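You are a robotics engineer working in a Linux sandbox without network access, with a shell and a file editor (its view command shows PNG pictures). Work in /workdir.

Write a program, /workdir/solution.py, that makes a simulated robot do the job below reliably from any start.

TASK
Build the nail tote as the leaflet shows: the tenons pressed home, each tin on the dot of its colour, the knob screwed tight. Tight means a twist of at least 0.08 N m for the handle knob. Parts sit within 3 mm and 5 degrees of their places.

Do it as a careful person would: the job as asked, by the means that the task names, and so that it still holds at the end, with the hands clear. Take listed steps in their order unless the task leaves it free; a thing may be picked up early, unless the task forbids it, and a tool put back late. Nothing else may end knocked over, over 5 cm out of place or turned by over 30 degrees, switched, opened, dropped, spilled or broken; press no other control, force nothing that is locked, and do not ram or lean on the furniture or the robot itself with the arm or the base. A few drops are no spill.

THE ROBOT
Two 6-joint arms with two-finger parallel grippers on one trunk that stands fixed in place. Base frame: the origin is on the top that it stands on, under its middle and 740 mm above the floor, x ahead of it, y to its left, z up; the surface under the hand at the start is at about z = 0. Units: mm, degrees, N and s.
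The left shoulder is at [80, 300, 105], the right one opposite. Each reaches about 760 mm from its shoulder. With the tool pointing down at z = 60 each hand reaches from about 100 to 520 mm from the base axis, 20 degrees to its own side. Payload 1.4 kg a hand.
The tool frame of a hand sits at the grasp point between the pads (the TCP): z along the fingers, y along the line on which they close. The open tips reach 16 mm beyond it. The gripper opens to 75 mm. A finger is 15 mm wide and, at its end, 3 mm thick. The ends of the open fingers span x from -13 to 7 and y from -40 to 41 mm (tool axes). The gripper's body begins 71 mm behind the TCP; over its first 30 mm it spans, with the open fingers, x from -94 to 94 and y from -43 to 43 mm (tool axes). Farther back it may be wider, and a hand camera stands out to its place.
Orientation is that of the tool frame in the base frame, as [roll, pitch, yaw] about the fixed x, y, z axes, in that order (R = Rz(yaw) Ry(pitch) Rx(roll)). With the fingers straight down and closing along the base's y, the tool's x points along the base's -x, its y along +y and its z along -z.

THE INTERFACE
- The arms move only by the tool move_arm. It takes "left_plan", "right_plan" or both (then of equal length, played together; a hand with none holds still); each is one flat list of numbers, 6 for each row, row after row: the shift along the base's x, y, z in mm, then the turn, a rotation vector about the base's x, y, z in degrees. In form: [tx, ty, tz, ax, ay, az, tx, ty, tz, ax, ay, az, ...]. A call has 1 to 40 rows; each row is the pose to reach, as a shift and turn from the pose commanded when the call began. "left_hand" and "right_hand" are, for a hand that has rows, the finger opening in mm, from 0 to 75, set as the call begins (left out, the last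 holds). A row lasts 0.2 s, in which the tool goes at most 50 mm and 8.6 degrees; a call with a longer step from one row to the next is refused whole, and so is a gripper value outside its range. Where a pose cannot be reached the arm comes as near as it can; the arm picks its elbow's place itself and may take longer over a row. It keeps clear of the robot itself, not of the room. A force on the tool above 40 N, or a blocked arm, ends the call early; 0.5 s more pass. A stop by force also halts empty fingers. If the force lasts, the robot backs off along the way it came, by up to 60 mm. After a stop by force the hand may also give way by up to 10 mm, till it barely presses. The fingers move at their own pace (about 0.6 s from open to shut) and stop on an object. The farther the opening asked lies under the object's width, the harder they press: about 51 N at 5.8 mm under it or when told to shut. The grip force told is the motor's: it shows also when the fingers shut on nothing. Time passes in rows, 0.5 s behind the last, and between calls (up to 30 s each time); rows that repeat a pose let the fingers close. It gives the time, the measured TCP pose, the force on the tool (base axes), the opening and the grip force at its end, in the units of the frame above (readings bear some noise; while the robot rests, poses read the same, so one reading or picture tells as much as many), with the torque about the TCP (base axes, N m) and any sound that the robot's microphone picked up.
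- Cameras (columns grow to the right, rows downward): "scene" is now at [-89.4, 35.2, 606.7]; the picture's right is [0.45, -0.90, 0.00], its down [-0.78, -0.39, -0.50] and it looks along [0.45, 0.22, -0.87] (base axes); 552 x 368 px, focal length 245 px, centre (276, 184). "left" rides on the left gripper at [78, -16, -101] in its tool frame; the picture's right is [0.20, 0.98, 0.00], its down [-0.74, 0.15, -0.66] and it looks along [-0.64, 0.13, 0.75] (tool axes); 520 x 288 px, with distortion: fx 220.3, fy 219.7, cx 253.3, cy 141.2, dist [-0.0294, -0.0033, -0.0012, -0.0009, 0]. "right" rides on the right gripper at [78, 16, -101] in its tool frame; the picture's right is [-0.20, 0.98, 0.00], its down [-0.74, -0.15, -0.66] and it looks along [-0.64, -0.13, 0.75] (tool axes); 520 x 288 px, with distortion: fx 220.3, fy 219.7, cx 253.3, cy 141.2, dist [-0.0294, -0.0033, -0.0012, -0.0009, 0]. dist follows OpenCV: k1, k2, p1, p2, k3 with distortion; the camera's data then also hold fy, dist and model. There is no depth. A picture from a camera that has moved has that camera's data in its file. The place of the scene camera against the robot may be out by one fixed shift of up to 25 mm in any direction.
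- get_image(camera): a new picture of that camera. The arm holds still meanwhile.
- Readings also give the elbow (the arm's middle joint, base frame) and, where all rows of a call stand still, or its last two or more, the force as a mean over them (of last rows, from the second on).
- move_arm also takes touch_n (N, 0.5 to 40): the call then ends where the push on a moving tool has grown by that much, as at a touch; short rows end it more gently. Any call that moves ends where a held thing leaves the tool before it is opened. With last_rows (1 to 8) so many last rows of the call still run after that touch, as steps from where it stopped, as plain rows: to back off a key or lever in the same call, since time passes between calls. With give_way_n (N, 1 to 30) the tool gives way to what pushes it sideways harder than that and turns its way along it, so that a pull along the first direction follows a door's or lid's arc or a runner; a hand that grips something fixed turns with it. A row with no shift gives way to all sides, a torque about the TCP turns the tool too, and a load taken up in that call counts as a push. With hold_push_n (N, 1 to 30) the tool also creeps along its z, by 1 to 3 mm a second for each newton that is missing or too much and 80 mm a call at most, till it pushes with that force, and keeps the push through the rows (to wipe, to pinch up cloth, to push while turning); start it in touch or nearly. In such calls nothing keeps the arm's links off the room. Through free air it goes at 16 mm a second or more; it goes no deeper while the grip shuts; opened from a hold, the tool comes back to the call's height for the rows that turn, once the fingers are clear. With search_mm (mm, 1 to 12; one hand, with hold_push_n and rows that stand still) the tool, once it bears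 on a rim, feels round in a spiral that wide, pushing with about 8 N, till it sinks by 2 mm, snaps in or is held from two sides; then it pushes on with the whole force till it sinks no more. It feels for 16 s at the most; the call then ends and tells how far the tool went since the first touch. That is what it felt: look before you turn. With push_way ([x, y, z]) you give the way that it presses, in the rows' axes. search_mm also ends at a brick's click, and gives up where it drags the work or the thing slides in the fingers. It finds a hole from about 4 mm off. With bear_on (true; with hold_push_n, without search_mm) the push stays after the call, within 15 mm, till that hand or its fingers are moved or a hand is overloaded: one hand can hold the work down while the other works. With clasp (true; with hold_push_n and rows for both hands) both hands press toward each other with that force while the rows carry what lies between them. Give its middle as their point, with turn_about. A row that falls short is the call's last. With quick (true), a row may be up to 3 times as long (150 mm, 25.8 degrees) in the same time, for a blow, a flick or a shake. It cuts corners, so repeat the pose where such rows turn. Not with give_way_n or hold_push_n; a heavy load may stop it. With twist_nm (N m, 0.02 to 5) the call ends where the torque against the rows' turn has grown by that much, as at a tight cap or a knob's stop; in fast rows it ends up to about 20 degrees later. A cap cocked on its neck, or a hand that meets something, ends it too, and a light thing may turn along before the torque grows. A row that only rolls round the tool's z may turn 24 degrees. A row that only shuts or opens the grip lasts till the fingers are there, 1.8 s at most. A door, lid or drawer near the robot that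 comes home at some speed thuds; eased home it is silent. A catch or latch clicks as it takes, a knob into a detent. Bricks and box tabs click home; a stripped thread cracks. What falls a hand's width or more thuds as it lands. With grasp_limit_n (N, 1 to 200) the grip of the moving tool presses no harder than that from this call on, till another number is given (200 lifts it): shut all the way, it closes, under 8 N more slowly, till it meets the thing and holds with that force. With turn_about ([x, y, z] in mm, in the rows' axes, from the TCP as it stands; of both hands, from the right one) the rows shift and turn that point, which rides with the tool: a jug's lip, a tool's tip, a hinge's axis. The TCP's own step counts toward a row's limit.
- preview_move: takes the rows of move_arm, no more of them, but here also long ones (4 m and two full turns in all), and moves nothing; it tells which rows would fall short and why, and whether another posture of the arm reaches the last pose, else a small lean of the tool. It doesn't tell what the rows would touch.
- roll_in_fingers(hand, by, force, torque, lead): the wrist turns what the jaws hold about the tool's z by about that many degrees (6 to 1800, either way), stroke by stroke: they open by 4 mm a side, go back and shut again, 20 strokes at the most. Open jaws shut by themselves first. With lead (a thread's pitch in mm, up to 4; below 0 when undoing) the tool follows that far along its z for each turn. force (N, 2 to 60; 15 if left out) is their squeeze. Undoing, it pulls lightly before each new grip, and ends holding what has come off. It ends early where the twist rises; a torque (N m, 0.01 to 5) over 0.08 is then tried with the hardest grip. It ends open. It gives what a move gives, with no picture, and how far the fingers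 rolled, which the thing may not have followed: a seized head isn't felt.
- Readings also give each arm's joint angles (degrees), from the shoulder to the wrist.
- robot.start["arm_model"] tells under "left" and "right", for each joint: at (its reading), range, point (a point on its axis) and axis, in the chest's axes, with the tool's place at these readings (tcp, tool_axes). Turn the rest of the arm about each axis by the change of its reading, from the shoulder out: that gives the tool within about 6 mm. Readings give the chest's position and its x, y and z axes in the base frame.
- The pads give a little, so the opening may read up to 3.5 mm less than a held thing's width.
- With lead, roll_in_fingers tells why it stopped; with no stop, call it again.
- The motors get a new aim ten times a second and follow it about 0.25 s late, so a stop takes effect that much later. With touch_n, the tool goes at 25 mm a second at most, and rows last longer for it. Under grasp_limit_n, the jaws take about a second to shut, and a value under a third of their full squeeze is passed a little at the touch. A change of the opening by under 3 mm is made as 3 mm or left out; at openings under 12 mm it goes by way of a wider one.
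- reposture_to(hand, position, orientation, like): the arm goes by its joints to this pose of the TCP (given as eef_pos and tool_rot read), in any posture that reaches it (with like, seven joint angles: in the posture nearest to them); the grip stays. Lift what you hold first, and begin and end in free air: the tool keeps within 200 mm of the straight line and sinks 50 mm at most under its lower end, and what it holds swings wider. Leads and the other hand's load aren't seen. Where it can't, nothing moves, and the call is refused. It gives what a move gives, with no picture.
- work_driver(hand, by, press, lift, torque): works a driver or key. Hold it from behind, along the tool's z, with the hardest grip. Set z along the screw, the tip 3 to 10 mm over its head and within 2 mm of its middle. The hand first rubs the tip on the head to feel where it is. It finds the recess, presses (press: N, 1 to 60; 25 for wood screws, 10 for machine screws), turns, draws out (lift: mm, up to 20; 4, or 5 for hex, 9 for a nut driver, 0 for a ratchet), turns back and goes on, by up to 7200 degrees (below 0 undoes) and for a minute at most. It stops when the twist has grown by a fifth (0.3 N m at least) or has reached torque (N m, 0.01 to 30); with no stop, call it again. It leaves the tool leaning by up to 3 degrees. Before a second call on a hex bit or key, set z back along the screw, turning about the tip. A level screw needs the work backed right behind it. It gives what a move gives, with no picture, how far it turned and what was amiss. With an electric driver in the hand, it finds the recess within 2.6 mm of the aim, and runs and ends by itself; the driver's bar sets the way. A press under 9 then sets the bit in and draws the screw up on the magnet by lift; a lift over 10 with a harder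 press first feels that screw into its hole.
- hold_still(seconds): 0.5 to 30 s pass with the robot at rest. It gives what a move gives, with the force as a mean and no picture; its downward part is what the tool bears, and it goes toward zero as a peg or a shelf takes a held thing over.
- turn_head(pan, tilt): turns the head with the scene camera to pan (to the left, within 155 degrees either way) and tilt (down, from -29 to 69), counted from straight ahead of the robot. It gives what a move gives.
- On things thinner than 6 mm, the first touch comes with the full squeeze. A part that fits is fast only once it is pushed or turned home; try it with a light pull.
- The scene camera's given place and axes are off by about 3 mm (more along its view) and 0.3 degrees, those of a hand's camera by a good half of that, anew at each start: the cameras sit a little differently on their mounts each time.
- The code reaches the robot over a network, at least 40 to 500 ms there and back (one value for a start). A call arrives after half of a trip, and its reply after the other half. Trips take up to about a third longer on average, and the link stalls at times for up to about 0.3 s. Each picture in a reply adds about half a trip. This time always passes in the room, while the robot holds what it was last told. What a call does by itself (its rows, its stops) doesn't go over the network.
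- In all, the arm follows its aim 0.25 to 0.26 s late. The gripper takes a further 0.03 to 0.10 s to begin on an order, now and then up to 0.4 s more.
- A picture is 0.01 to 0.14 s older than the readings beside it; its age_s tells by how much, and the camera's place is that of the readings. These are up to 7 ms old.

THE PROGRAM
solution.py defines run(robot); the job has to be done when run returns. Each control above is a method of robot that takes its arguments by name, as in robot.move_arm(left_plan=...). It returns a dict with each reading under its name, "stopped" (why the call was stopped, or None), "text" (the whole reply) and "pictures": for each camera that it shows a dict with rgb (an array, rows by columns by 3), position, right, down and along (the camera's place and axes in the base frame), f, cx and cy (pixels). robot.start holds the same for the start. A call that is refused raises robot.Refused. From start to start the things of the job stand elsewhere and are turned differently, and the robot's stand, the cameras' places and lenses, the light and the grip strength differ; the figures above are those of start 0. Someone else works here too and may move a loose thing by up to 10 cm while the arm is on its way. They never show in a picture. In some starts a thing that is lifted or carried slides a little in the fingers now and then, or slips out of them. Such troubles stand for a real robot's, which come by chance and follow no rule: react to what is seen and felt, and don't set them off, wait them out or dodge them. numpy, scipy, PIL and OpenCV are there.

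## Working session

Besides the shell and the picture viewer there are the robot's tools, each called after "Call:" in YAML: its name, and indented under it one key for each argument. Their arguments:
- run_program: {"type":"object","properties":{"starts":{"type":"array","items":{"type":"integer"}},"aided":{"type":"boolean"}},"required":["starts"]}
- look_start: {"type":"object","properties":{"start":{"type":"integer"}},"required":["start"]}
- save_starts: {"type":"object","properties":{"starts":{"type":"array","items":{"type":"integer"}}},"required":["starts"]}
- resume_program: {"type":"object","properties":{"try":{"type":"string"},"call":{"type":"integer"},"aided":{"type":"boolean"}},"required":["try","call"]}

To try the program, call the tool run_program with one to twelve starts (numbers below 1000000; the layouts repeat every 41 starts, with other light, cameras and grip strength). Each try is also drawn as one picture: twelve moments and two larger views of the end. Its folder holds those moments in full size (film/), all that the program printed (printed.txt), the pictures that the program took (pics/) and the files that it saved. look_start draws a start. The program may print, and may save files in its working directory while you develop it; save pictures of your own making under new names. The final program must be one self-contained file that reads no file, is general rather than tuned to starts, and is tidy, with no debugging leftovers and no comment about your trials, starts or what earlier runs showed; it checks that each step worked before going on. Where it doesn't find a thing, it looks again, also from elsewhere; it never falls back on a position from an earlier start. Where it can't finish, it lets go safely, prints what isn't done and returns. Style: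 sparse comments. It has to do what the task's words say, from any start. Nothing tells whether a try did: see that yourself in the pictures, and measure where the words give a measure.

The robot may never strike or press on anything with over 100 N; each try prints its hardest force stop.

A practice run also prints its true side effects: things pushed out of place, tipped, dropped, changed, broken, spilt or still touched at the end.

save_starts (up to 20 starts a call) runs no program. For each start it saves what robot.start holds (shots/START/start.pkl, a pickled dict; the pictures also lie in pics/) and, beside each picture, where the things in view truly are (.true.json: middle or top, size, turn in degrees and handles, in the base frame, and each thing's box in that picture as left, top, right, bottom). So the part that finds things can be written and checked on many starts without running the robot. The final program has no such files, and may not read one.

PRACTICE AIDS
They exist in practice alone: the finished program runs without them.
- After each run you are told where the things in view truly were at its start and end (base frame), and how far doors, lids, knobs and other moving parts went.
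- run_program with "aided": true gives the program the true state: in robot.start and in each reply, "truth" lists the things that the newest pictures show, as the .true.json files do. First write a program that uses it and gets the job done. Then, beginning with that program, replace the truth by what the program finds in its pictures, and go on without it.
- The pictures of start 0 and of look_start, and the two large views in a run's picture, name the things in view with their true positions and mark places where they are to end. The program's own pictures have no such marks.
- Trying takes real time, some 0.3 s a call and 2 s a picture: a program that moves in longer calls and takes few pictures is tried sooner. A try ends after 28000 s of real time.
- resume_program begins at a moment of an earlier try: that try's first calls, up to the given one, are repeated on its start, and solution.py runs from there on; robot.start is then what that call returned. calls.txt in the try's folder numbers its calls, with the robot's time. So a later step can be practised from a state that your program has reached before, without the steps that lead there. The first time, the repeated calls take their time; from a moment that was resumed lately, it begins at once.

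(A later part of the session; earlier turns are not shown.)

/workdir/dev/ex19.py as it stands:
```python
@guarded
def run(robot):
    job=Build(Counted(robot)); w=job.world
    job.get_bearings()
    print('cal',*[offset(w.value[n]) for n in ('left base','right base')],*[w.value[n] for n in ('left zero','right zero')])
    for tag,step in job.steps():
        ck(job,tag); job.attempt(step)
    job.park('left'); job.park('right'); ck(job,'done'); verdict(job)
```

Call:
run_program:
  starts: [1,2,4,5,6,7,8,10,11,12]
  aided: true

```text
start 1: the program ran to its end; ended at 976 s after 709 calls; force stops 0; side effects: nt rod is still touched; picture: runs/042_start1/film.png
truly, at the start (base frame, mm): tote floor middle [322.0, 139.0, 7.0], turned -94.0 degrees; long divider middle [435.0, 90.0, 24.0], turned -90.0 degrees; tote side middle [475.0, 90.0, 24.0], turned -90.0 degrees; tote side middle [515.0, 90.0, 24.0], turned -90.0 degrees; red nail tin middle [455.0, -103.0, 29.0], turned -8.0 degrees; yellow nail tin middle [385.0, -62.0, 29.0], turned -77.0 degrees; blue nail tin middle [452.0, -193.0, 29.0], turned 137.0 degrees; white nail tin middle [230.0, -38.0, 29.0], turned -170.0 degrees; black nail tin middle [89.0, 41.0, 29.0], turned -95.0 degrees; orange nail tin middle [301.0, -96.0, 29.0], turned -174.0 degrees; handle rod middle [459.0, 340.0, 22.0], turned 0.0 degrees; cross divider middle [310.0, 297.0, 30.0], turned -90.0 degrees; cross divider middle [310.0, 339.0, 30.0], turned -90.0 degrees; tote end middle [310.0, 381.0, 87.0], turned -90.0 degrees; tote end middle [310.0, 423.0, 87.0], turned -90.0 degrees; handle knob middle [123.0, 161.0, 11.0], turned 96.0 degrees
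truly, at the end (base frame, mm): tote floor middle [270.0, 82.0, 7.0], turned -87.0 degrees; long divider middle [270.0, 82.0, 34.0], turned -86.0 degrees; tote side middle [328.0, 85.0, 34.0], turned -87.0 degrees; tote side middle [212.0, 78.0, 34.0], turned -87.0 degrees; red nail tin middle [238.0, 144.0, 43.0], turned 25.0 degrees; yellow nail tin middle [241.0, 80.0, 43.0], turned -58.0 degrees; blue nail tin middle [244.0, 18.0, 43.0], turned 8.0 degrees; white nail tin middle [296.0, 145.0, 43.0], turned -81.0 degrees; black nail tin middle [299.0, 84.0, 43.0], turned 54.0 degrees; orange nail tin middle [302.0, 21.0, 43.0], turned 92.0 degrees; handle rod middle [269.0, 88.0, 144.0], turned -177.0 degrees; cross divider middle [268.0, 113.0, 28.0], turned -87.0 degrees; cross divider middle [272.0, 51.0, 28.0], turned -87.0 degrees; tote end middle [275.0, -14.0, 85.0], turned -87.0 degrees; tote end middle [264.0, 178.0, 85.0], turned -87.0 degrees; handle knob middle [123.0, 161.0, 11.0], turned 96.0 degrees
  TROUBLE the white tin is off its dot 96
  !! preview left hand would fall short: row 2, 3 (row 2: the arm would meet the other arm; short by 0.0 mm and 3.0 degrees; another posture of the arm reaches the last pose)
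  TROUBLE the arms would meet 162
  !! preview left hand would fall short: row 2, 3 (row 2: the arm would meet the other arm; short by 1.0 mm and 3.0 degrees; another posture of the arm reaches the last pose)
  TROUBLE the arms would meet 173
  !! preview left hand would fall short: row 2, 3 (row 2: the arm would meet the other arm; short by 0.0 mm and 4.0 degrees; another posture of the arm reaches the last pose)
  TROUBLE the arms would meet 184
  !! preview left hand would fall short: row 2, 3 (row 2: the arm would meet the other arm; short by 1.0 mm and 4.0 degrees; another posture of the arm reaches the last pose)
  TROUBLE the arms would meet 195
CRASH Trouble('gave up') [('run', 1945), ('run', 2032), ('attempt', 1885)]

start 2: the program ran to its end; ended at 649 s after 421 calls; force stops 0; side effects: none; picture: runs/042_start2/film.png
truly, at the start (base frame, mm): tote floor middle [207.0, 190.0, 7.0], turned -88.0 degrees; long divider middle [335.0, 140.0, 24.0], turned -90.0 degrees; tote side middle [375.0, 140.0, 24.0], turned -90.0 degrees; tote side middle [415.0, 140.0, 24.0], turned -90.0 degrees; red nail tin middle [87.0, 1.0, 29.0], turned -127.0 degrees; yellow nail tin middle [280.0, 9.0, 29.0], turned 114.0 degrees; blue nail tin middle [196.0, -186.0, 29.0], turned -138.0 degrees; white nail tin middle [200.0, -28.0, 29.0], turned 61.0 degrees; black nail tin middle [398.0, -127.0, 29.0], turned -50.0 degrees; orange nail tin middle [320.0, -151.0, 29.0], turned -135.0 degrees; handle rod middle [359.0, 390.0, 22.0], turned 0.0 degrees; cross divider middle [210.0, 347.0, 30.0], turned -90.0 degrees; cross divider middle [210.0, 389.0, 30.0], turned -90.0 degrees; tote end middle [210.0, 431.0, 87.0], turned -90.0 degrees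; tote end middle [210.0, 473.0, 87.0], turned -90.0 degrees; handle knob middle [206.0, 34.0, 11.0], turned -82.0 degrees
truly, at the end (base frame, mm): tote floor middle [228.0, 58.0, 7.0], turned -92.0 degrees; long divider middle [228.0, 58.0, 34.0], turned -91.0 degrees; tote side middle [286.0, 57.0, 34.0], turned -92.0 degrees; tote side middle [170.0, 60.0, 34.0], turned -91.0 degrees; red nail tin middle [87.0, 1.0, 29.0], turned -127.0 degrees; yellow nail tin middle [241.0, -272.0, 29.0], turned 8.0 degrees; blue nail tin middle [196.0, -186.0, 29.0], turned -138.0 degrees; white nail tin middle [83.0, -152.0, 29.0], turned 76.0 degrees; black nail tin middle [398.0, -127.0, 29.0], turned -50.0 degrees; orange nail tin middle [320.0, -151.0, 29.0], turned -135.0 degrees; cross divider middle [229.0, 89.0, 28.0], turned -91.0 degrees; cross divider middle [227.0, 27.0, 28.0], turned -91.0 degrees; tote end middle [225.0, -38.0, 85.0], turned -92.0 degrees; tote end middle [230.0, 154.0, 85.0], turned -92.0 degrees; gauge beam middle [335.0, -295.0, 10.0], turned -90.0 degrees; gauge fence middle [225.0, -400.0, 28.0], turned -115.0 degrees
  !! t=643  ['right hand : row 7 (row 7: the arm would meet the other arm; short by 10.0 mm and 5.0 degrees)']
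  !! t=646  ['left hand : row 1 (row 1: the arm would meet the other arm; short by 17.0 mm and 4.0 degrees)']
  TROUBLE the left arm fell short 100
  !! t=648  ['left hand : row 1 (row 1: the arm would meet the other arm; short by 20.0 mm and 3.0 degrees)']
CRASH Blocked('the left arm fell short') [('go', 1020), ('follow', 985), ('send', 1977), ('send', 958)]

start 4: the program ran to its end; ended at 1118 s after 811 calls; force stops 2, the hardest at 45 N; side effects: nt rod is still touched; picture: runs/042_start4/film.png
truly, at the start (base frame, mm): tote floor middle [213.0, 55.0, 7.0], turned -17.0 degrees; long divider middle [435.0, 40.0, 24.0], turned -90.0 degrees; tote side middle [475.0, 40.0, 24.0], turned -90.0 degrees; tote side middle [515.0, 40.0, 24.0], turned -90.0 degrees; red nail tin middle [384.0, 156.0, 29.0], turned 2.0 degrees; yellow nail tin middle [404.0, -141.0, 29.0], turned -38.0 degrees; blue nail tin middle [537.0, -195.0, 29.0], turned -147.0 degrees; white nail tin middle [231.0, -214.0, 29.0], turned -125.0 degrees; black nail tin middle [441.0, -213.0, 29.0], turned -58.0 degrees; orange nail tin middle [306.0, -213.0, 29.0], turned -165.0 degrees; handle rod middle [459.0, 290.0, 22.0], turned 0.0 degrees; cross divider middle [310.0, 247.0, 30.0], turned -90.0 degrees; cross divider middle [310.0, 289.0, 30.0], turned -90.0 degrees; tote end middle [310.0, 331.0, 87.0], turned -90.0 degrees; tote end middle [310.0, 373.0, 87.0], turned -90.0 degrees; handle knob middle [233.0, -95.0, 11.0], turned 145.0 degrees
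truly, at the end (base frame, mm): tote floor middle [256.0, 73.0, 7.0], turned -95.0 degrees; long divider middle [256.0, 72.0, 34.0], turned -96.0 degrees; tote side middle [314.0, 67.0, 34.0], turned -95.0 degrees; tote side middle [198.0, 78.0, 34.0], turned -95.0 degrees; red nail tin middle [232.0, 137.0, 43.0], turned -111.0 degrees; yellow nail tin middle [226.0, 74.0, 43.0], turned 13.0 degrees; blue nail tin middle [223.0, 17.0, 43.0], turned -130.0 degrees; white nail tin middle [290.0, 132.0, 43.0], turned 34.0 degrees; black nail tin middle [287.0, 70.0, 43.0], turned -38.0 degrees; orange nail tin middle [282.0, 10.0, 43.0], turned 133.0 degrees; handle rod middle [257.0, 90.0, 144.0], turned 169.0 degrees; cross divider middle [258.0, 104.0, 28.0], turned -95.0 degrees; cross divider middle [253.0, 42.0, 28.0], turned -95.0 degrees; tote end middle [247.0, -23.0, 85.0], turned -95.0 degrees; tote end middle [264.0, 168.0, 85.0], turned -95.0 degrees; handle knob middle [233.0, -95.0, 11.0], turned 145.0 degrees
  !! t=628 stopped in row 2 (left hand): the force on the tool passed its limit at 45 N (the readings are from after the stop); the commanded pose is now the measured one ['stops so far: 1, the hardes
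  TROUBLE stopped in row 2 (left hand): the force on the tool passed its limit a 107
  !! t=644 stopped in row 2 (left hand): the force on the tool passed its limit at 45 N (the readings are from after the stop); the commanded pose is now the measured one ['stops so far: 2, the hardes
  TROUBLE stopped in row 2 (left hand): the force on the tool passed its limit a 111
  TROUBLE the yellow tin is off its dot 131
  TROUBLE the blue is not where it was 139
  TROUBLE the blue is not where it was 147
  TROUBLE the blue is not where it was 153
  !! preview left hand would fall short: row 1, 2, 3, 4 (row 1: the arm would meet the other arm; short by 8.0 mm and 2.0 degrees; no clear posture reaches the last pose from here; it does with the to
  TROUBLE the arms would meet 192
  !! preview left hand would fall short: row 1, 2 (row 1: the arm would meet the other arm; short by 9.0 mm and 2.0 degrees; no clear posture reaches the last pose from here; it does with the tool tur
  TROUBLE the arms would meet 203
  !! preview left hand would fall short: row 1, 2 (row 1: the arm would meet the other arm; short by 8.0 mm and 3.0 degrees; no clear posture reaches the last pose from here; it does with the tool tur
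  TROUBLE the arms would meet 214
  !! preview left hand would fall short: row 1, 2 (row 1: the arm would meet the other arm; short by 13.0 mm and 4.0 degrees; no clear posture reaches the last pose from here; it does with the tool tu
  TROUBLE the arms would meet 225
CRASH Trouble('gave up') [('run', 1945), ('run', 2032), ('attempt', 1885)]

start 5: the program ran to its end; ended at 1118 s after 808 calls; force stops 0; side effects: nt rod is still touched; picture: runs/042_start5/film.png
truly, at the start (base frame, mm): tote floor middle [316.0, 14.0, 7.0], turned -88.0 degrees; long divider middle [435.0, -10.0, 24.0], turned -90.0 degrees; tote side middle [475.0, -10.0, 24.0], turned -90.0 degrees; tote side middle [515.0, -10.0, 24.0], turned -90.0 degrees; red nail tin middle [256.0, -164.0, 29.0], turned 81.0 degrees; yellow nail tin middle [252.0, -256.0, 29.0], turned -34.0 degrees; blue nail tin middle [482.0, -299.0, 29.0], turned 15.0 degrees; white nail tin middle [127.0, 42.0, 29.0], turned -35.0 degrees; black nail tin middle [177.0, -294.0, 29.0], turned -16.0 degrees; orange nail tin middle [72.0, -110.0, 29.0], turned 24.0 degrees; handle rod middle [459.0, 240.0, 22.0], turned 0.0 degrees; cross divider middle [310.0, 197.0, 30.0], turned -90.0 degrees; cross divider middle [310.0, 239.0, 30.0], turned -90.0 degrees; tote end middle [310.0, 281.0, 87.0], turned -90.0 degrees; tote end middle [310.0, 323.0, 87.0], turned -90.0 degrees; handle knob middle [396.0, -200.0, 11.0], turned -128.0 degrees
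truly, at the end (base frame, mm): tote floor middle [252.0, 57.0, 7.0], turned -89.0 degrees; long divider middle [252.0, 56.0, 34.0], turned -89.0 degrees; tote side middle [310.0, 58.0, 34.0], turned -89.0 degrees; tote side middle [194.0, 55.0, 35.0], turned -89.0 degrees; red nail tin middle [222.0, 119.0, 43.0], turned 113.0 degrees; yellow nail tin middle [222.0, 56.0, 43.0], turned 12.0 degrees; blue nail tin middle [224.0, -7.0, 43.0], turned -117.0 degrees; white nail tin middle [279.0, 119.0, 43.0], turned -48.0 degrees; black nail tin middle [282.0, 56.0, 43.0], turned 70.0 degrees; orange nail tin middle [282.0, -5.0, 43.0], turned 67.0 degrees; handle rod middle [252.0, 92.0, 144.0], turned 3.0 degrees; cross divider middle [251.0, 87.0, 28.0], turned -89.0 degrees; cross divider middle [252.0, 26.0, 28.0], turned -89.0 degrees; tote end middle [254.0, -39.0, 85.0], turned -89.0 degrees; tote end middle [250.0, 155.0, 86.0], turned -89.0 degrees; handle knob middle [396.0, -200.0, 11.0], turned -128.0 degrees
  TROUBLE the rod does not go through its hole 175
  !! preview right hand would fall short: row 24, 25, 26, 27 (row 24: the arm would meet the other arm; short by 12.0 mm and 4.0 degrees; no clear posture reaches the last pose from here; it does with
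  !! preview left hand would fall short: row 8 (row 8: the arm would meet the other arm; short by 8.0 mm and 2.0 degrees; another posture of the arm reaches the last pose)
  TROUBLE the arms would meet 200
  !! preview left hand would fall short: row 1 (row 1: the arm would meet the other arm; short by 5.0 mm and 1.0 degrees; no clear posture reaches the last pose from here; it does with the tool turned
  TROUBLE the arms would meet 207
  !! t=1117  ['right hand : row 25 (row 25: the arm would meet the other arm; short by 14.0 mm and 4.0 degrees)']
CRASH TypeError("'numpy.float64' object does not support item assignment") [('thread_rod', 1686), ('watch', 1322), ('viewpoint', 1311), ('ease', 795)]

start 6: the program ran to its end; ended at 421 s after 302 calls; force stops 0; side effects: nt middle is still touched; picture: runs/042_start6/film.png
truly, at the start (base frame, mm): tote floor middle [324.0, 159.0, 7.0], turned -91.0 degrees; long divider middle [435.0, 140.0, 24.0], turned -90.0 degrees; tote side middle [475.0, 140.0, 24.0], turned -90.0 degrees; tote side middle [515.0, 140.0, 24.0], turned -90.0 degrees; red nail tin middle [250.0, -69.0, 29.0], turned -103.0 degrees; yellow nail tin middle [115.0, 12.0, 29.0], turned 138.0 degrees; blue nail tin middle [139.0, -145.0, 29.0], turned -64.0 degrees; white nail tin middle [37.0, 127.0, 29.0], turned -107.0 degrees; black nail tin middle [376.0, -67.0, 29.0], turned 180.0 degrees; orange nail tin middle [577.0, -92.0, 29.0], turned -95.0 degrees; handle rod middle [459.0, 390.0, 22.0], turned 0.0 degrees; cross divider middle [310.0, 347.0, 30.0], turned -90.0 degrees; cross divider middle [310.0, 389.0, 30.0], turned -90.0 degrees; tote end middle [310.0, 431.0, 87.0], turned -90.0 degrees; tote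 end middle [310.0, 473.0, 87.0], turned -90.0 degrees; handle knob middle [398.0, -127.0, 11.0], turned 86.0 degrees
truly, at the end (base frame, mm): tote floor middle [250.0, 73.0, 7.0], turned -93.0 degrees; long divider middle [436.0, 141.0, 53.0], turned -90.0 degrees; tote side middle [475.0, 140.0, 24.0], turned -90.0 degrees; tote side middle [515.0, 140.0, 24.0], turned -90.0 degrees; red nail tin middle [258.0, -159.0, 29.0], turned -118.0 degrees; yellow nail tin middle [115.0, 12.0, 29.0], turned 138.0 degrees; blue nail tin middle [139.0, -145.0, 29.0], turned -64.0 degrees; white nail tin middle [37.0, 127.0, 29.0], turned -107.0 degrees; black nail tin middle [376.0, -67.0, 29.0], turned 180.0 degrees; orange nail tin middle [577.0, -92.0, 29.0], turned -95.0 degrees; handle rod middle [459.0, 390.0, 22.0], turned 0.0 degrees; cross divider middle [251.0, 103.0, 28.0], turned -93.0 degrees; cross divider middle [248.0, 42.0, 28.0], turned -93.0 degrees; tote end middle [245.0, -23.0, 85.0], turned -93.0 degrees; tote end middle [255.0, 168.0, 85.0], turned -93.0 degrees; handle knob middle [398.0, -127.0, 11.0], turned 86.0 degrees
  !! t=417  ['right hand : row 10 (row 10: the arm would meet the other arm; short by 6.0 mm and 1.0 degrees)']
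  TROUBLE the right arm fell short 70
  !! t=420  ['right hand : row 1 (row 1: the arm would meet the other arm; short by 8.0 mm and 2.0 degrees)']
CRASH Blocked('the right arm fell short') [('go', 1020), ('follow', 985), ('send', 1977), ('send', 958)]

start 7: the program ran to its end; ended at 1208 s after 716 calls; force stops 0; side effects: none; picture: runs/042_start7/film.png
truly, at the start (base frame, mm): tote floor middle [257.0, 167.0, 7.0], turned -112.0 degrees; long divider middle [435.0, 140.0, 24.0], turned -90.0 degrees; tote side middle [475.0, 140.0, 24.0], turned -90.0 degrees; tote side middle [515.0, 140.0, 24.0], turned -90.0 degrees; red nail tin middle [403.0, -86.0, 29.0], turned 139.0 degrees; yellow nail tin middle [290.0, -99.0, 29.0], turned 53.0 degrees; blue nail tin middle [533.0, -122.0, 29.0], turned 138.0 degrees; white nail tin middle [378.0, -15.0, 29.0], turned -71.0 degrees; black nail tin middle [280.0, -181.0, 29.0], turned -35.0 degrees; orange nail tin middle [64.0, 97.0, 29.0], turned 101.0 degrees; handle rod middle [459.0, 390.0, 22.0], turned 0.0 degrees; cross divider middle [310.0, 347.0, 30.0], turned -90.0 degrees; cross divider middle [310.0, 389.0, 30.0], turned -90.0 degrees; tote end middle [310.0, 431.0, 87.0], turned -90.0 degrees; tote end middle [310.0, 473.0, 87.0], turned -90.0 degrees; handle knob middle [186.0, -11.0, 11.0], turned -20.0 degrees
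truly, at the end (base frame, mm): tote floor middle [260.0, 64.0, 7.0], turned -86.0 degrees; long divider middle [260.0, 64.0, 34.0], turned -85.0 degrees; tote side middle [318.0, 68.0, 34.0], turned -86.0 degrees; tote side middle [202.0, 60.0, 34.0], turned -86.0 degrees; red nail tin middle [228.0, 123.0, 43.0], turned 171.0 degrees; yellow nail tin middle [230.0, 63.0, 43.0], turned 85.0 degrees; blue nail tin middle [533.0, -122.0, 29.0], turned 138.0 degrees; white nail tin middle [284.0, 128.0, 43.0], turned 94.0 degrees; black nail tin middle [290.0, 65.0, 43.0], turned -12.0 degrees; orange nail tin middle [291.0, 4.0, 43.0], turned -164.0 degrees; handle rod middle [459.0, 390.0, 22.0], turned 0.0 degrees; cross divider middle [258.0, 95.0, 28.0], turned -86.0 degrees; cross divider middle [262.0, 33.0, 28.0], turned -86.0 degrees; tote end middle [267.0, -32.0, 85.0], turned -86.0 degrees; tote end middle [253.0, 160.0, 85.0], turned -86.0 degrees; handle knob middle [167.0, -153.0, 11.0], turned -35.0 degrees
  TROUBLE the yellow is not where it was 145
  TROUBLE the blue is not where it was 153
  TROUBLE the blue is not where it was 155
  TROUBLE the blue is not where it was 157
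  TROUBLE the blue is not where it was 159
CRASH Trouble('gave up') [('run', 1945), ('run', 2032), ('attempt', 1885)]

start 8: the program ran to its end; ended at 1835 s after 1150 calls; force stops 1, the hardest at 40 N; side effects: none; picture: runs/042_start8/film.png
truly, at the start (base frame, mm): tote floor middle [254.0, 69.0, 7.0], turned -33.0 degrees; long divider middle [435.0, 40.0, 24.0], turned -90.0 degrees; tote side middle [475.0, 40.0, 24.0], turned -90.0 degrees; tote side middle [515.0, 40.0, 24.0], turned -90.0 degrees; red nail tin middle [428.0, -101.0, 29.0], turned -159.0 degrees; yellow nail tin middle [410.0, -202.0, 29.0], turned -135.0 degrees; blue nail tin middle [487.0, -245.0, 29.0], turned 69.0 degrees; white nail tin middle [344.0, -103.0, 29.0], turned 173.0 degrees; black nail tin middle [235.0, -154.0, 29.0], turned 135.0 degrees; orange nail tin middle [157.0, -191.0, 29.0], turned 163.0 degrees; handle rod middle [459.0, 290.0, 22.0], turned 0.0 degrees; cross divider middle [310.0, 247.0, 30.0], turned -90.0 degrees; cross divider middle [310.0, 289.0, 30.0], turned -90.0 degrees; tote end middle [310.0, 331.0, 87.0], turned -90.0 degrees; tote end middle [310.0, 373.0, 87.0], turned -90.0 degrees; handle knob middle [343.0, -214.0, 11.0], turned -75.0 degrees
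truly, at the end (base frame, mm): tote floor middle [259.0, 59.0, 7.0], turned -91.0 degrees; long divider middle [259.0, 59.0, 34.0], turned -90.0 degrees; tote side middle [317.0, 58.0, 34.0], turned -91.0 degrees; tote side middle [201.0, 60.0, 34.0], turned -91.0 degrees; red nail tin middle [231.0, 123.0, 43.0], turned -130.0 degrees; yellow nail tin middle [231.0, 60.0, 43.0], turned -118.0 degrees; blue nail tin middle [228.0, -2.0, 43.0], turned 80.0 degrees; white nail tin middle [289.0, 121.0, 43.0], turned 173.0 degrees; black nail tin middle [290.0, 58.0, 43.0], turned 140.0 degrees; orange nail tin middle [287.0, -4.0, 43.0], turned -170.0 degrees; handle rod middle [259.0, 60.0, 144.0], turned 179.0 degrees; cross divider middle [259.0, 90.0, 28.0], turned -91.0 degrees; cross divider middle [259.0, 28.0, 28.0], turned -91.0 degrees; tote end middle [258.0, -37.0, 85.0], turned -90.0 degrees; tote end middle [260.0, 155.0, 85.0], turned -91.0 degrees; handle knob middle [258.0, -54.0, 144.0], turned -1.0 degrees
  !! t=630 stopped in row 2 (right hand): the force on the tool passed its limit at 40 N (the readings are from after the stop); the commanded pose is now the measured one ['stops so far: 1, the harde
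  TROUBLE stopped in row 2 (right hand): the force on the tool passed its limit  95
  TROUBLE the rod does not go through its hole 179
  TROUBLE the rod does not go through its hole 214
  !! preview left hand would fall short: row 6, 7, 8 (row 6: the arm would meet the other arm; short by 1.0 mm and 3.0 degrees; another posture of the arm reaches the last pose)
  TROUBLE the arms would meet 225
  !! t=1621 stopped in row 15 (right hand): the torque grew by the amount asked; the commanded pose is now the measured one ['stops so far: 1, the hardest at 40 N', 'stopped in row 15 (right hand): th
  !! t=1796 stopped in row 9 (right hand): the torque grew by the amount asked; the commanded pose is now the measured one ['stops so far: 1, the hardest at 40 N', 'stopped in row 9 (right hand): the 
  !! t=1809 stopped in row 6 (right hand): the torque grew by the amount asked; the commanded pose is now the measured one ['stops so far: 1, the hardest at 40 N', 'stopped in row 6 (right hand): the 
>> verdict lon 0.0 sid 0.4 sid 0.3 red 1.2 yel 1.2 blu 1.7 whi 0.4 bla 2.2 ora 0.3 rod 1.0 cro 0.3 cro 0.4 end 0.2 end 0.0 kno 1.0

start 10: the program ran to its end; ended at 875 s after 497 calls; force stops 0; side effects: none; picture: runs/042_start10/film.png
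truly, at the start (base frame, mm): tote floor middle [249.0, 142.0, 7.0], turned -85.0 degrees; long divider middle [385.0, 90.0, 24.0], turned -90.0 degrees; tote side middle [425.0, 90.0, 24.0], turned -90.0 degrees; tote side middle [465.0, 90.0, 24.0], turned -90.0 degrees; red nail tin middle [258.0, -47.0, 29.0], turned 125.0 degrees; yellow nail tin middle [244.0, -268.0, 29.0], turned -3.0 degrees; blue nail tin middle [92.0, -52.0, 29.0], turned 73.0 degrees; white nail tin middle [65.0, 86.0, 29.0], turned 152.0 degrees; black nail tin middle [185.0, -103.0, 29.0], turned 152.0 degrees; orange nail tin middle [507.0, -154.0, 29.0], turned 71.0 degrees; handle rod middle [409.0, 340.0, 22.0], turned 0.0 degrees; cross divider middle [260.0, 297.0, 30.0], turned -90.0 degrees; cross divider middle [260.0, 339.0, 30.0], turned -90.0 degrees; tote end middle [260.0, 381.0, 87.0], turned -90.0 degrees; tote end middle [260.0, 423.0, 87.0], turned -90.0 degrees; handle knob middle [108.0, 155.0, 11.0], turned 28.0 degrees
truly, at the end (base frame, mm): tote floor middle [250.0, 74.0, 7.0], turned -91.0 degrees; long divider middle [250.0, 74.0, 34.0], turned -91.0 degrees; tote side middle [308.0, 74.0, 34.0], turned -90.0 degrees; tote side middle [192.0, 75.0, 34.0], turned -91.0 degrees; red nail tin middle [225.0, 136.0, 43.0], turned -179.0 degrees; yellow nail tin middle [244.0, -268.0, 29.0], turned -3.0 degrees; blue nail tin middle [92.0, -52.0, 29.0], turned 73.0 degrees; white nail tin middle [279.0, 137.0, 43.0], turned 44.0 degrees; black nail tin middle [280.0, 73.0, 43.0], turned -175.0 degrees; orange nail tin middle [279.0, 11.0, 43.0], turned -123.0 degrees; handle rod middle [409.0, 340.0, 22.0], turned 0.0 degrees; cross divider middle [250.0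, 105.0, 28.0], turned -90.0 degrees; cross divider middle [250.0, 43.0, 28.0], turned -91.0 degrees; tote end middle [249.0, -22.0, 85.0], turned -91.0 degrees; tote end middle [251.0, 170.0, 85.0], turned -91.0 degrees; handle knob middle [108.0, 155.0, 11.0], turned 28.0 degrees
  !! t=492  ['left hand : row 2 (row 2: the arm would meet the other arm; short by 4.0 mm and 0.0 degrees)']
  TROUBLE the red tin is off its dot 120
  TROUBLE the red is not where it was 122
  TROUBLE there is no way to move the red 123
  TROUBLE there is no way to move the red 124
CRASH Trouble('gave up') [('run', 1945), ('run', 2032), ('attempt', 1885)]

start 11: the program ran to its end; ended at 862 s after 576 calls; force stops 0; side effects: none; picture: runs/042_start11/film.png
truly, at the start (base frame, mm): tote floor middle [231.0, 85.0, 7.0], turned 162.0 degrees; long divider middle [435.0, 40.0, 24.0], turned -90.0 degrees; tote side middle [475.0, 40.0, 24.0], turned -90.0 degrees; tote side middle [515.0, 40.0, 24.0], turned -90.0 degrees; red nail tin middle [165.0, -297.0, 29.0], turned -9.0 degrees; yellow nail tin middle [285.0, -174.0, 29.0], turned 75.0 degrees; blue nail tin middle [508.0, -272.0, 29.0], turned -4.0 degrees; white nail tin middle [133.0, -94.0, 29.0], turned 163.0 degrees; black nail tin middle [323.0, -322.0, 29.0], turned -169.0 degrees; orange nail tin middle [454.0, -184.0, 29.0], turned -98.0 degrees; handle rod middle [459.0, 290.0, 22.0], turned 0.0 degrees; cross divider middle [310.0, 247.0, 30.0], turned -90.0 degrees; cross divider middle [310.0, 289.0, 30.0], turned -90.0 degrees; tote end middle [310.0, 331.0, 87.0], turned -90.0 degrees; tote end middle [310.0, 373.0, 87.0], turned -90.0 degrees; handle knob middle [207.0, -66.0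, 11.0], turned -53.0 degrees
truly, at the end (base frame, mm): tote floor middle [269.0, 82.0, 7.0], turned -89.0 degrees; long divider middle [269.0, 82.0, 34.0], turned -89.0 degrees; tote side middle [327.0, 83.0, 34.0], turned -89.0 degrees; tote side middle [212.0, 81.0, 34.0], turned -89.0 degrees; red nail tin middle [239.0, 143.0, 43.0], turned 128.0 degrees; yellow nail tin middle [241.0, 82.0, 43.0], turned 125.0 degrees; blue nail tin middle [509.0, -269.0, 29.0], turned -10.0 degrees; white nail tin middle [296.0, 147.0, 43.0], turned -104.0 degrees; black nail tin middle [299.0, 82.0, 43.0], turned -109.0 degrees; orange nail tin middle [299.0, 21.0, 43.0], turned -51.0 degrees; handle rod middle [459.0, 290.0, 22.0], turned 0.0 degrees; cross divider middle [269.0, 113.0, 28.0], turned -89.0 degrees; cross divider middle [270.0, 51.0, 28.0], turned -89.0 degrees; tote end middle [271.0, -14.0, 85.0], turned -89.0 degrees; tote end middle [267.0, 178.0, 85.0], turned -89.0 degrees; handle knob middle [166.0, -198.0, 11.0], turned -95.0 degrees
  TROUBLE the black is not where it was 104
  !! t=708  ["right hand : row 2 (row 2: the arm would meet the robot's body; short by 9.0 mm and 1.0 degrees)"]
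  TROUBLE the right arm fell short 119
  !! t=842 stopped in row 7 (right hand): the held thing left the tool; the commanded pose is now the measured one ['stopped in row 7 (right hand): the held thing left the tool; the commanded pose is 
  TROUBLE the blue is not where it was 138
>> DROP blue right t 842.6 [ 495.7 -267.5   65.1    0.2    0.     0.1]
>> lies [509.0, -269.0, 29.0] -10.0 0
CRASH TypeError("'numpy.float64' object does not support item assignment") [('gather', 2024), ('watch', 1322), ('viewpoint', 1311), ('ease', 795)]

start 12: the program ran to its end; ended at 1035 s after 703 calls; force stops 0; side effects: nt rod is still touched; picture: runs/042_start12/film.png
truly, at the start (base frame, mm): tote floor middle [265.0, 190.0, 7.0], turned -95.0 degrees; long divider middle [385.0, 140.0, 24.0], turned -90.0 degrees; tote side middle [425.0, 140.0, 24.0], turned -90.0 degrees; tote side middle [465.0, 140.0, 24.0], turned -90.0 degrees; red nail tin middle [115.0, 105.0, 29.0], turned -55.0 degrees; yellow nail tin middle [144.0, -6.0, 29.0], turned -180.0 degrees; blue nail tin middle [138.0, -185.0, 29.0], turned -21.0 degrees; white nail tin middle [300.0, 11.0, 29.0], turned 128.0 degrees; black nail tin middle [398.0, -80.0, 29.0], turned -52.0 degrees; orange nail tin middle [210.0, -34.0, 29.0], turned 148.0 degrees; handle rod middle [409.0, 390.0, 22.0], turned 0.0 degrees; cross divider middle [260.0, 347.0, 30.0], turned -90.0 degrees; cross divider middle [260.0, 389.0, 30.0], turned -90.0 degrees; tote end middle [260.0, 431.0, 87.0], turned -90.0 degrees; tote end middle [260.0, 473.0, 87.0], turned -90.0 degrees; handle knob middle [221.0, -144.0, 11.0], turned 59.0 degrees
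truly, at the end (base frame, mm): tote floor middle [262.0, 71.0, 7.0], turned -92.0 degrees; long divider middle [262.0, 71.0, 34.0], turned -92.0 degrees; tote side middle [320.0, 69.0, 34.0], turned -92.0 degrees; tote side middle [204.0, 73.0, 34.0], turned -92.0 degrees; red nail tin middle [234.0, 134.0, 43.0], turned -76.0 degrees; yellow nail tin middle [232.0, 73.0, 43.0], turned -143.0 degrees; blue nail tin middle [233.0, 9.0, 43.0], turned 84.0 degrees; white nail tin middle [294.0, 132.0, 43.0], turned 94.0 degrees; black nail tin middle [292.0, 69.0, 43.0], turned -40.0 degrees; orange nail tin middle [287.0, 6.0, 43.0], turned 15.0 degrees; handle rod middle [273.0, 295.0, 141.0], turned 173.0 degrees; cross divider middle [263.0, 102.0, 28.0], turned -92.0 degrees; cross divider middle [261.0, 40.0, 28.0], turned -92.0 degrees; tote end middle [258.0, -25.0, 85.0], turned -92.0 degrees; tote end middle [265.0, 167.0, 85.0], turned -92.0 degrees; handle knob middle [221.0, -144.0, 11.0], turned 59.0 degrees
  !! t=744 stopped in row 7 (left hand): the held thing left the tool; the commanded pose is now the measured one ['stopped in row 7 (left hand): the held thing left the tool; the commanded pose is no
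  TROUBLE the orange is not where it was 123
>> DROP orange left t 745.1 [ 299.6 -135.8   62.9    0.1    0.2  -27.3]
>> lies [313.0, -126.0, 29.0] 120.0 0
  TROUBLE the yellow tin is off its dot 151
  !! t=978  ['right hand : row 5 (row 5: joint 4 at its end (1 is at the shoulder); short by 10.0 mm and 2.0 degrees)']
CRASH TypeError("'numpy.float64' object does not support item assignment") [('thread_rod', 1686), ('watch', 1322), ('viewpoint', 1311), ('ease', 795)]
```

```bash
cd /workdir/dev; wc -l src/*.py dbg.py ex19.py
```

```text
  185 src/a_geom.py
  150 src/b_shapes.py
  123 src/c_vision.py
  235 src/d_world.py
  138 src/e_room.py
  247 src/f_rig.py
  109 src/g_find.py
  246 src/h_hands.py
  202 src/i_job.py
  189 src/j_handle.py
   65 src/k_run.py
  136 dbg.py
    8 ex19.py
 2033 total
```

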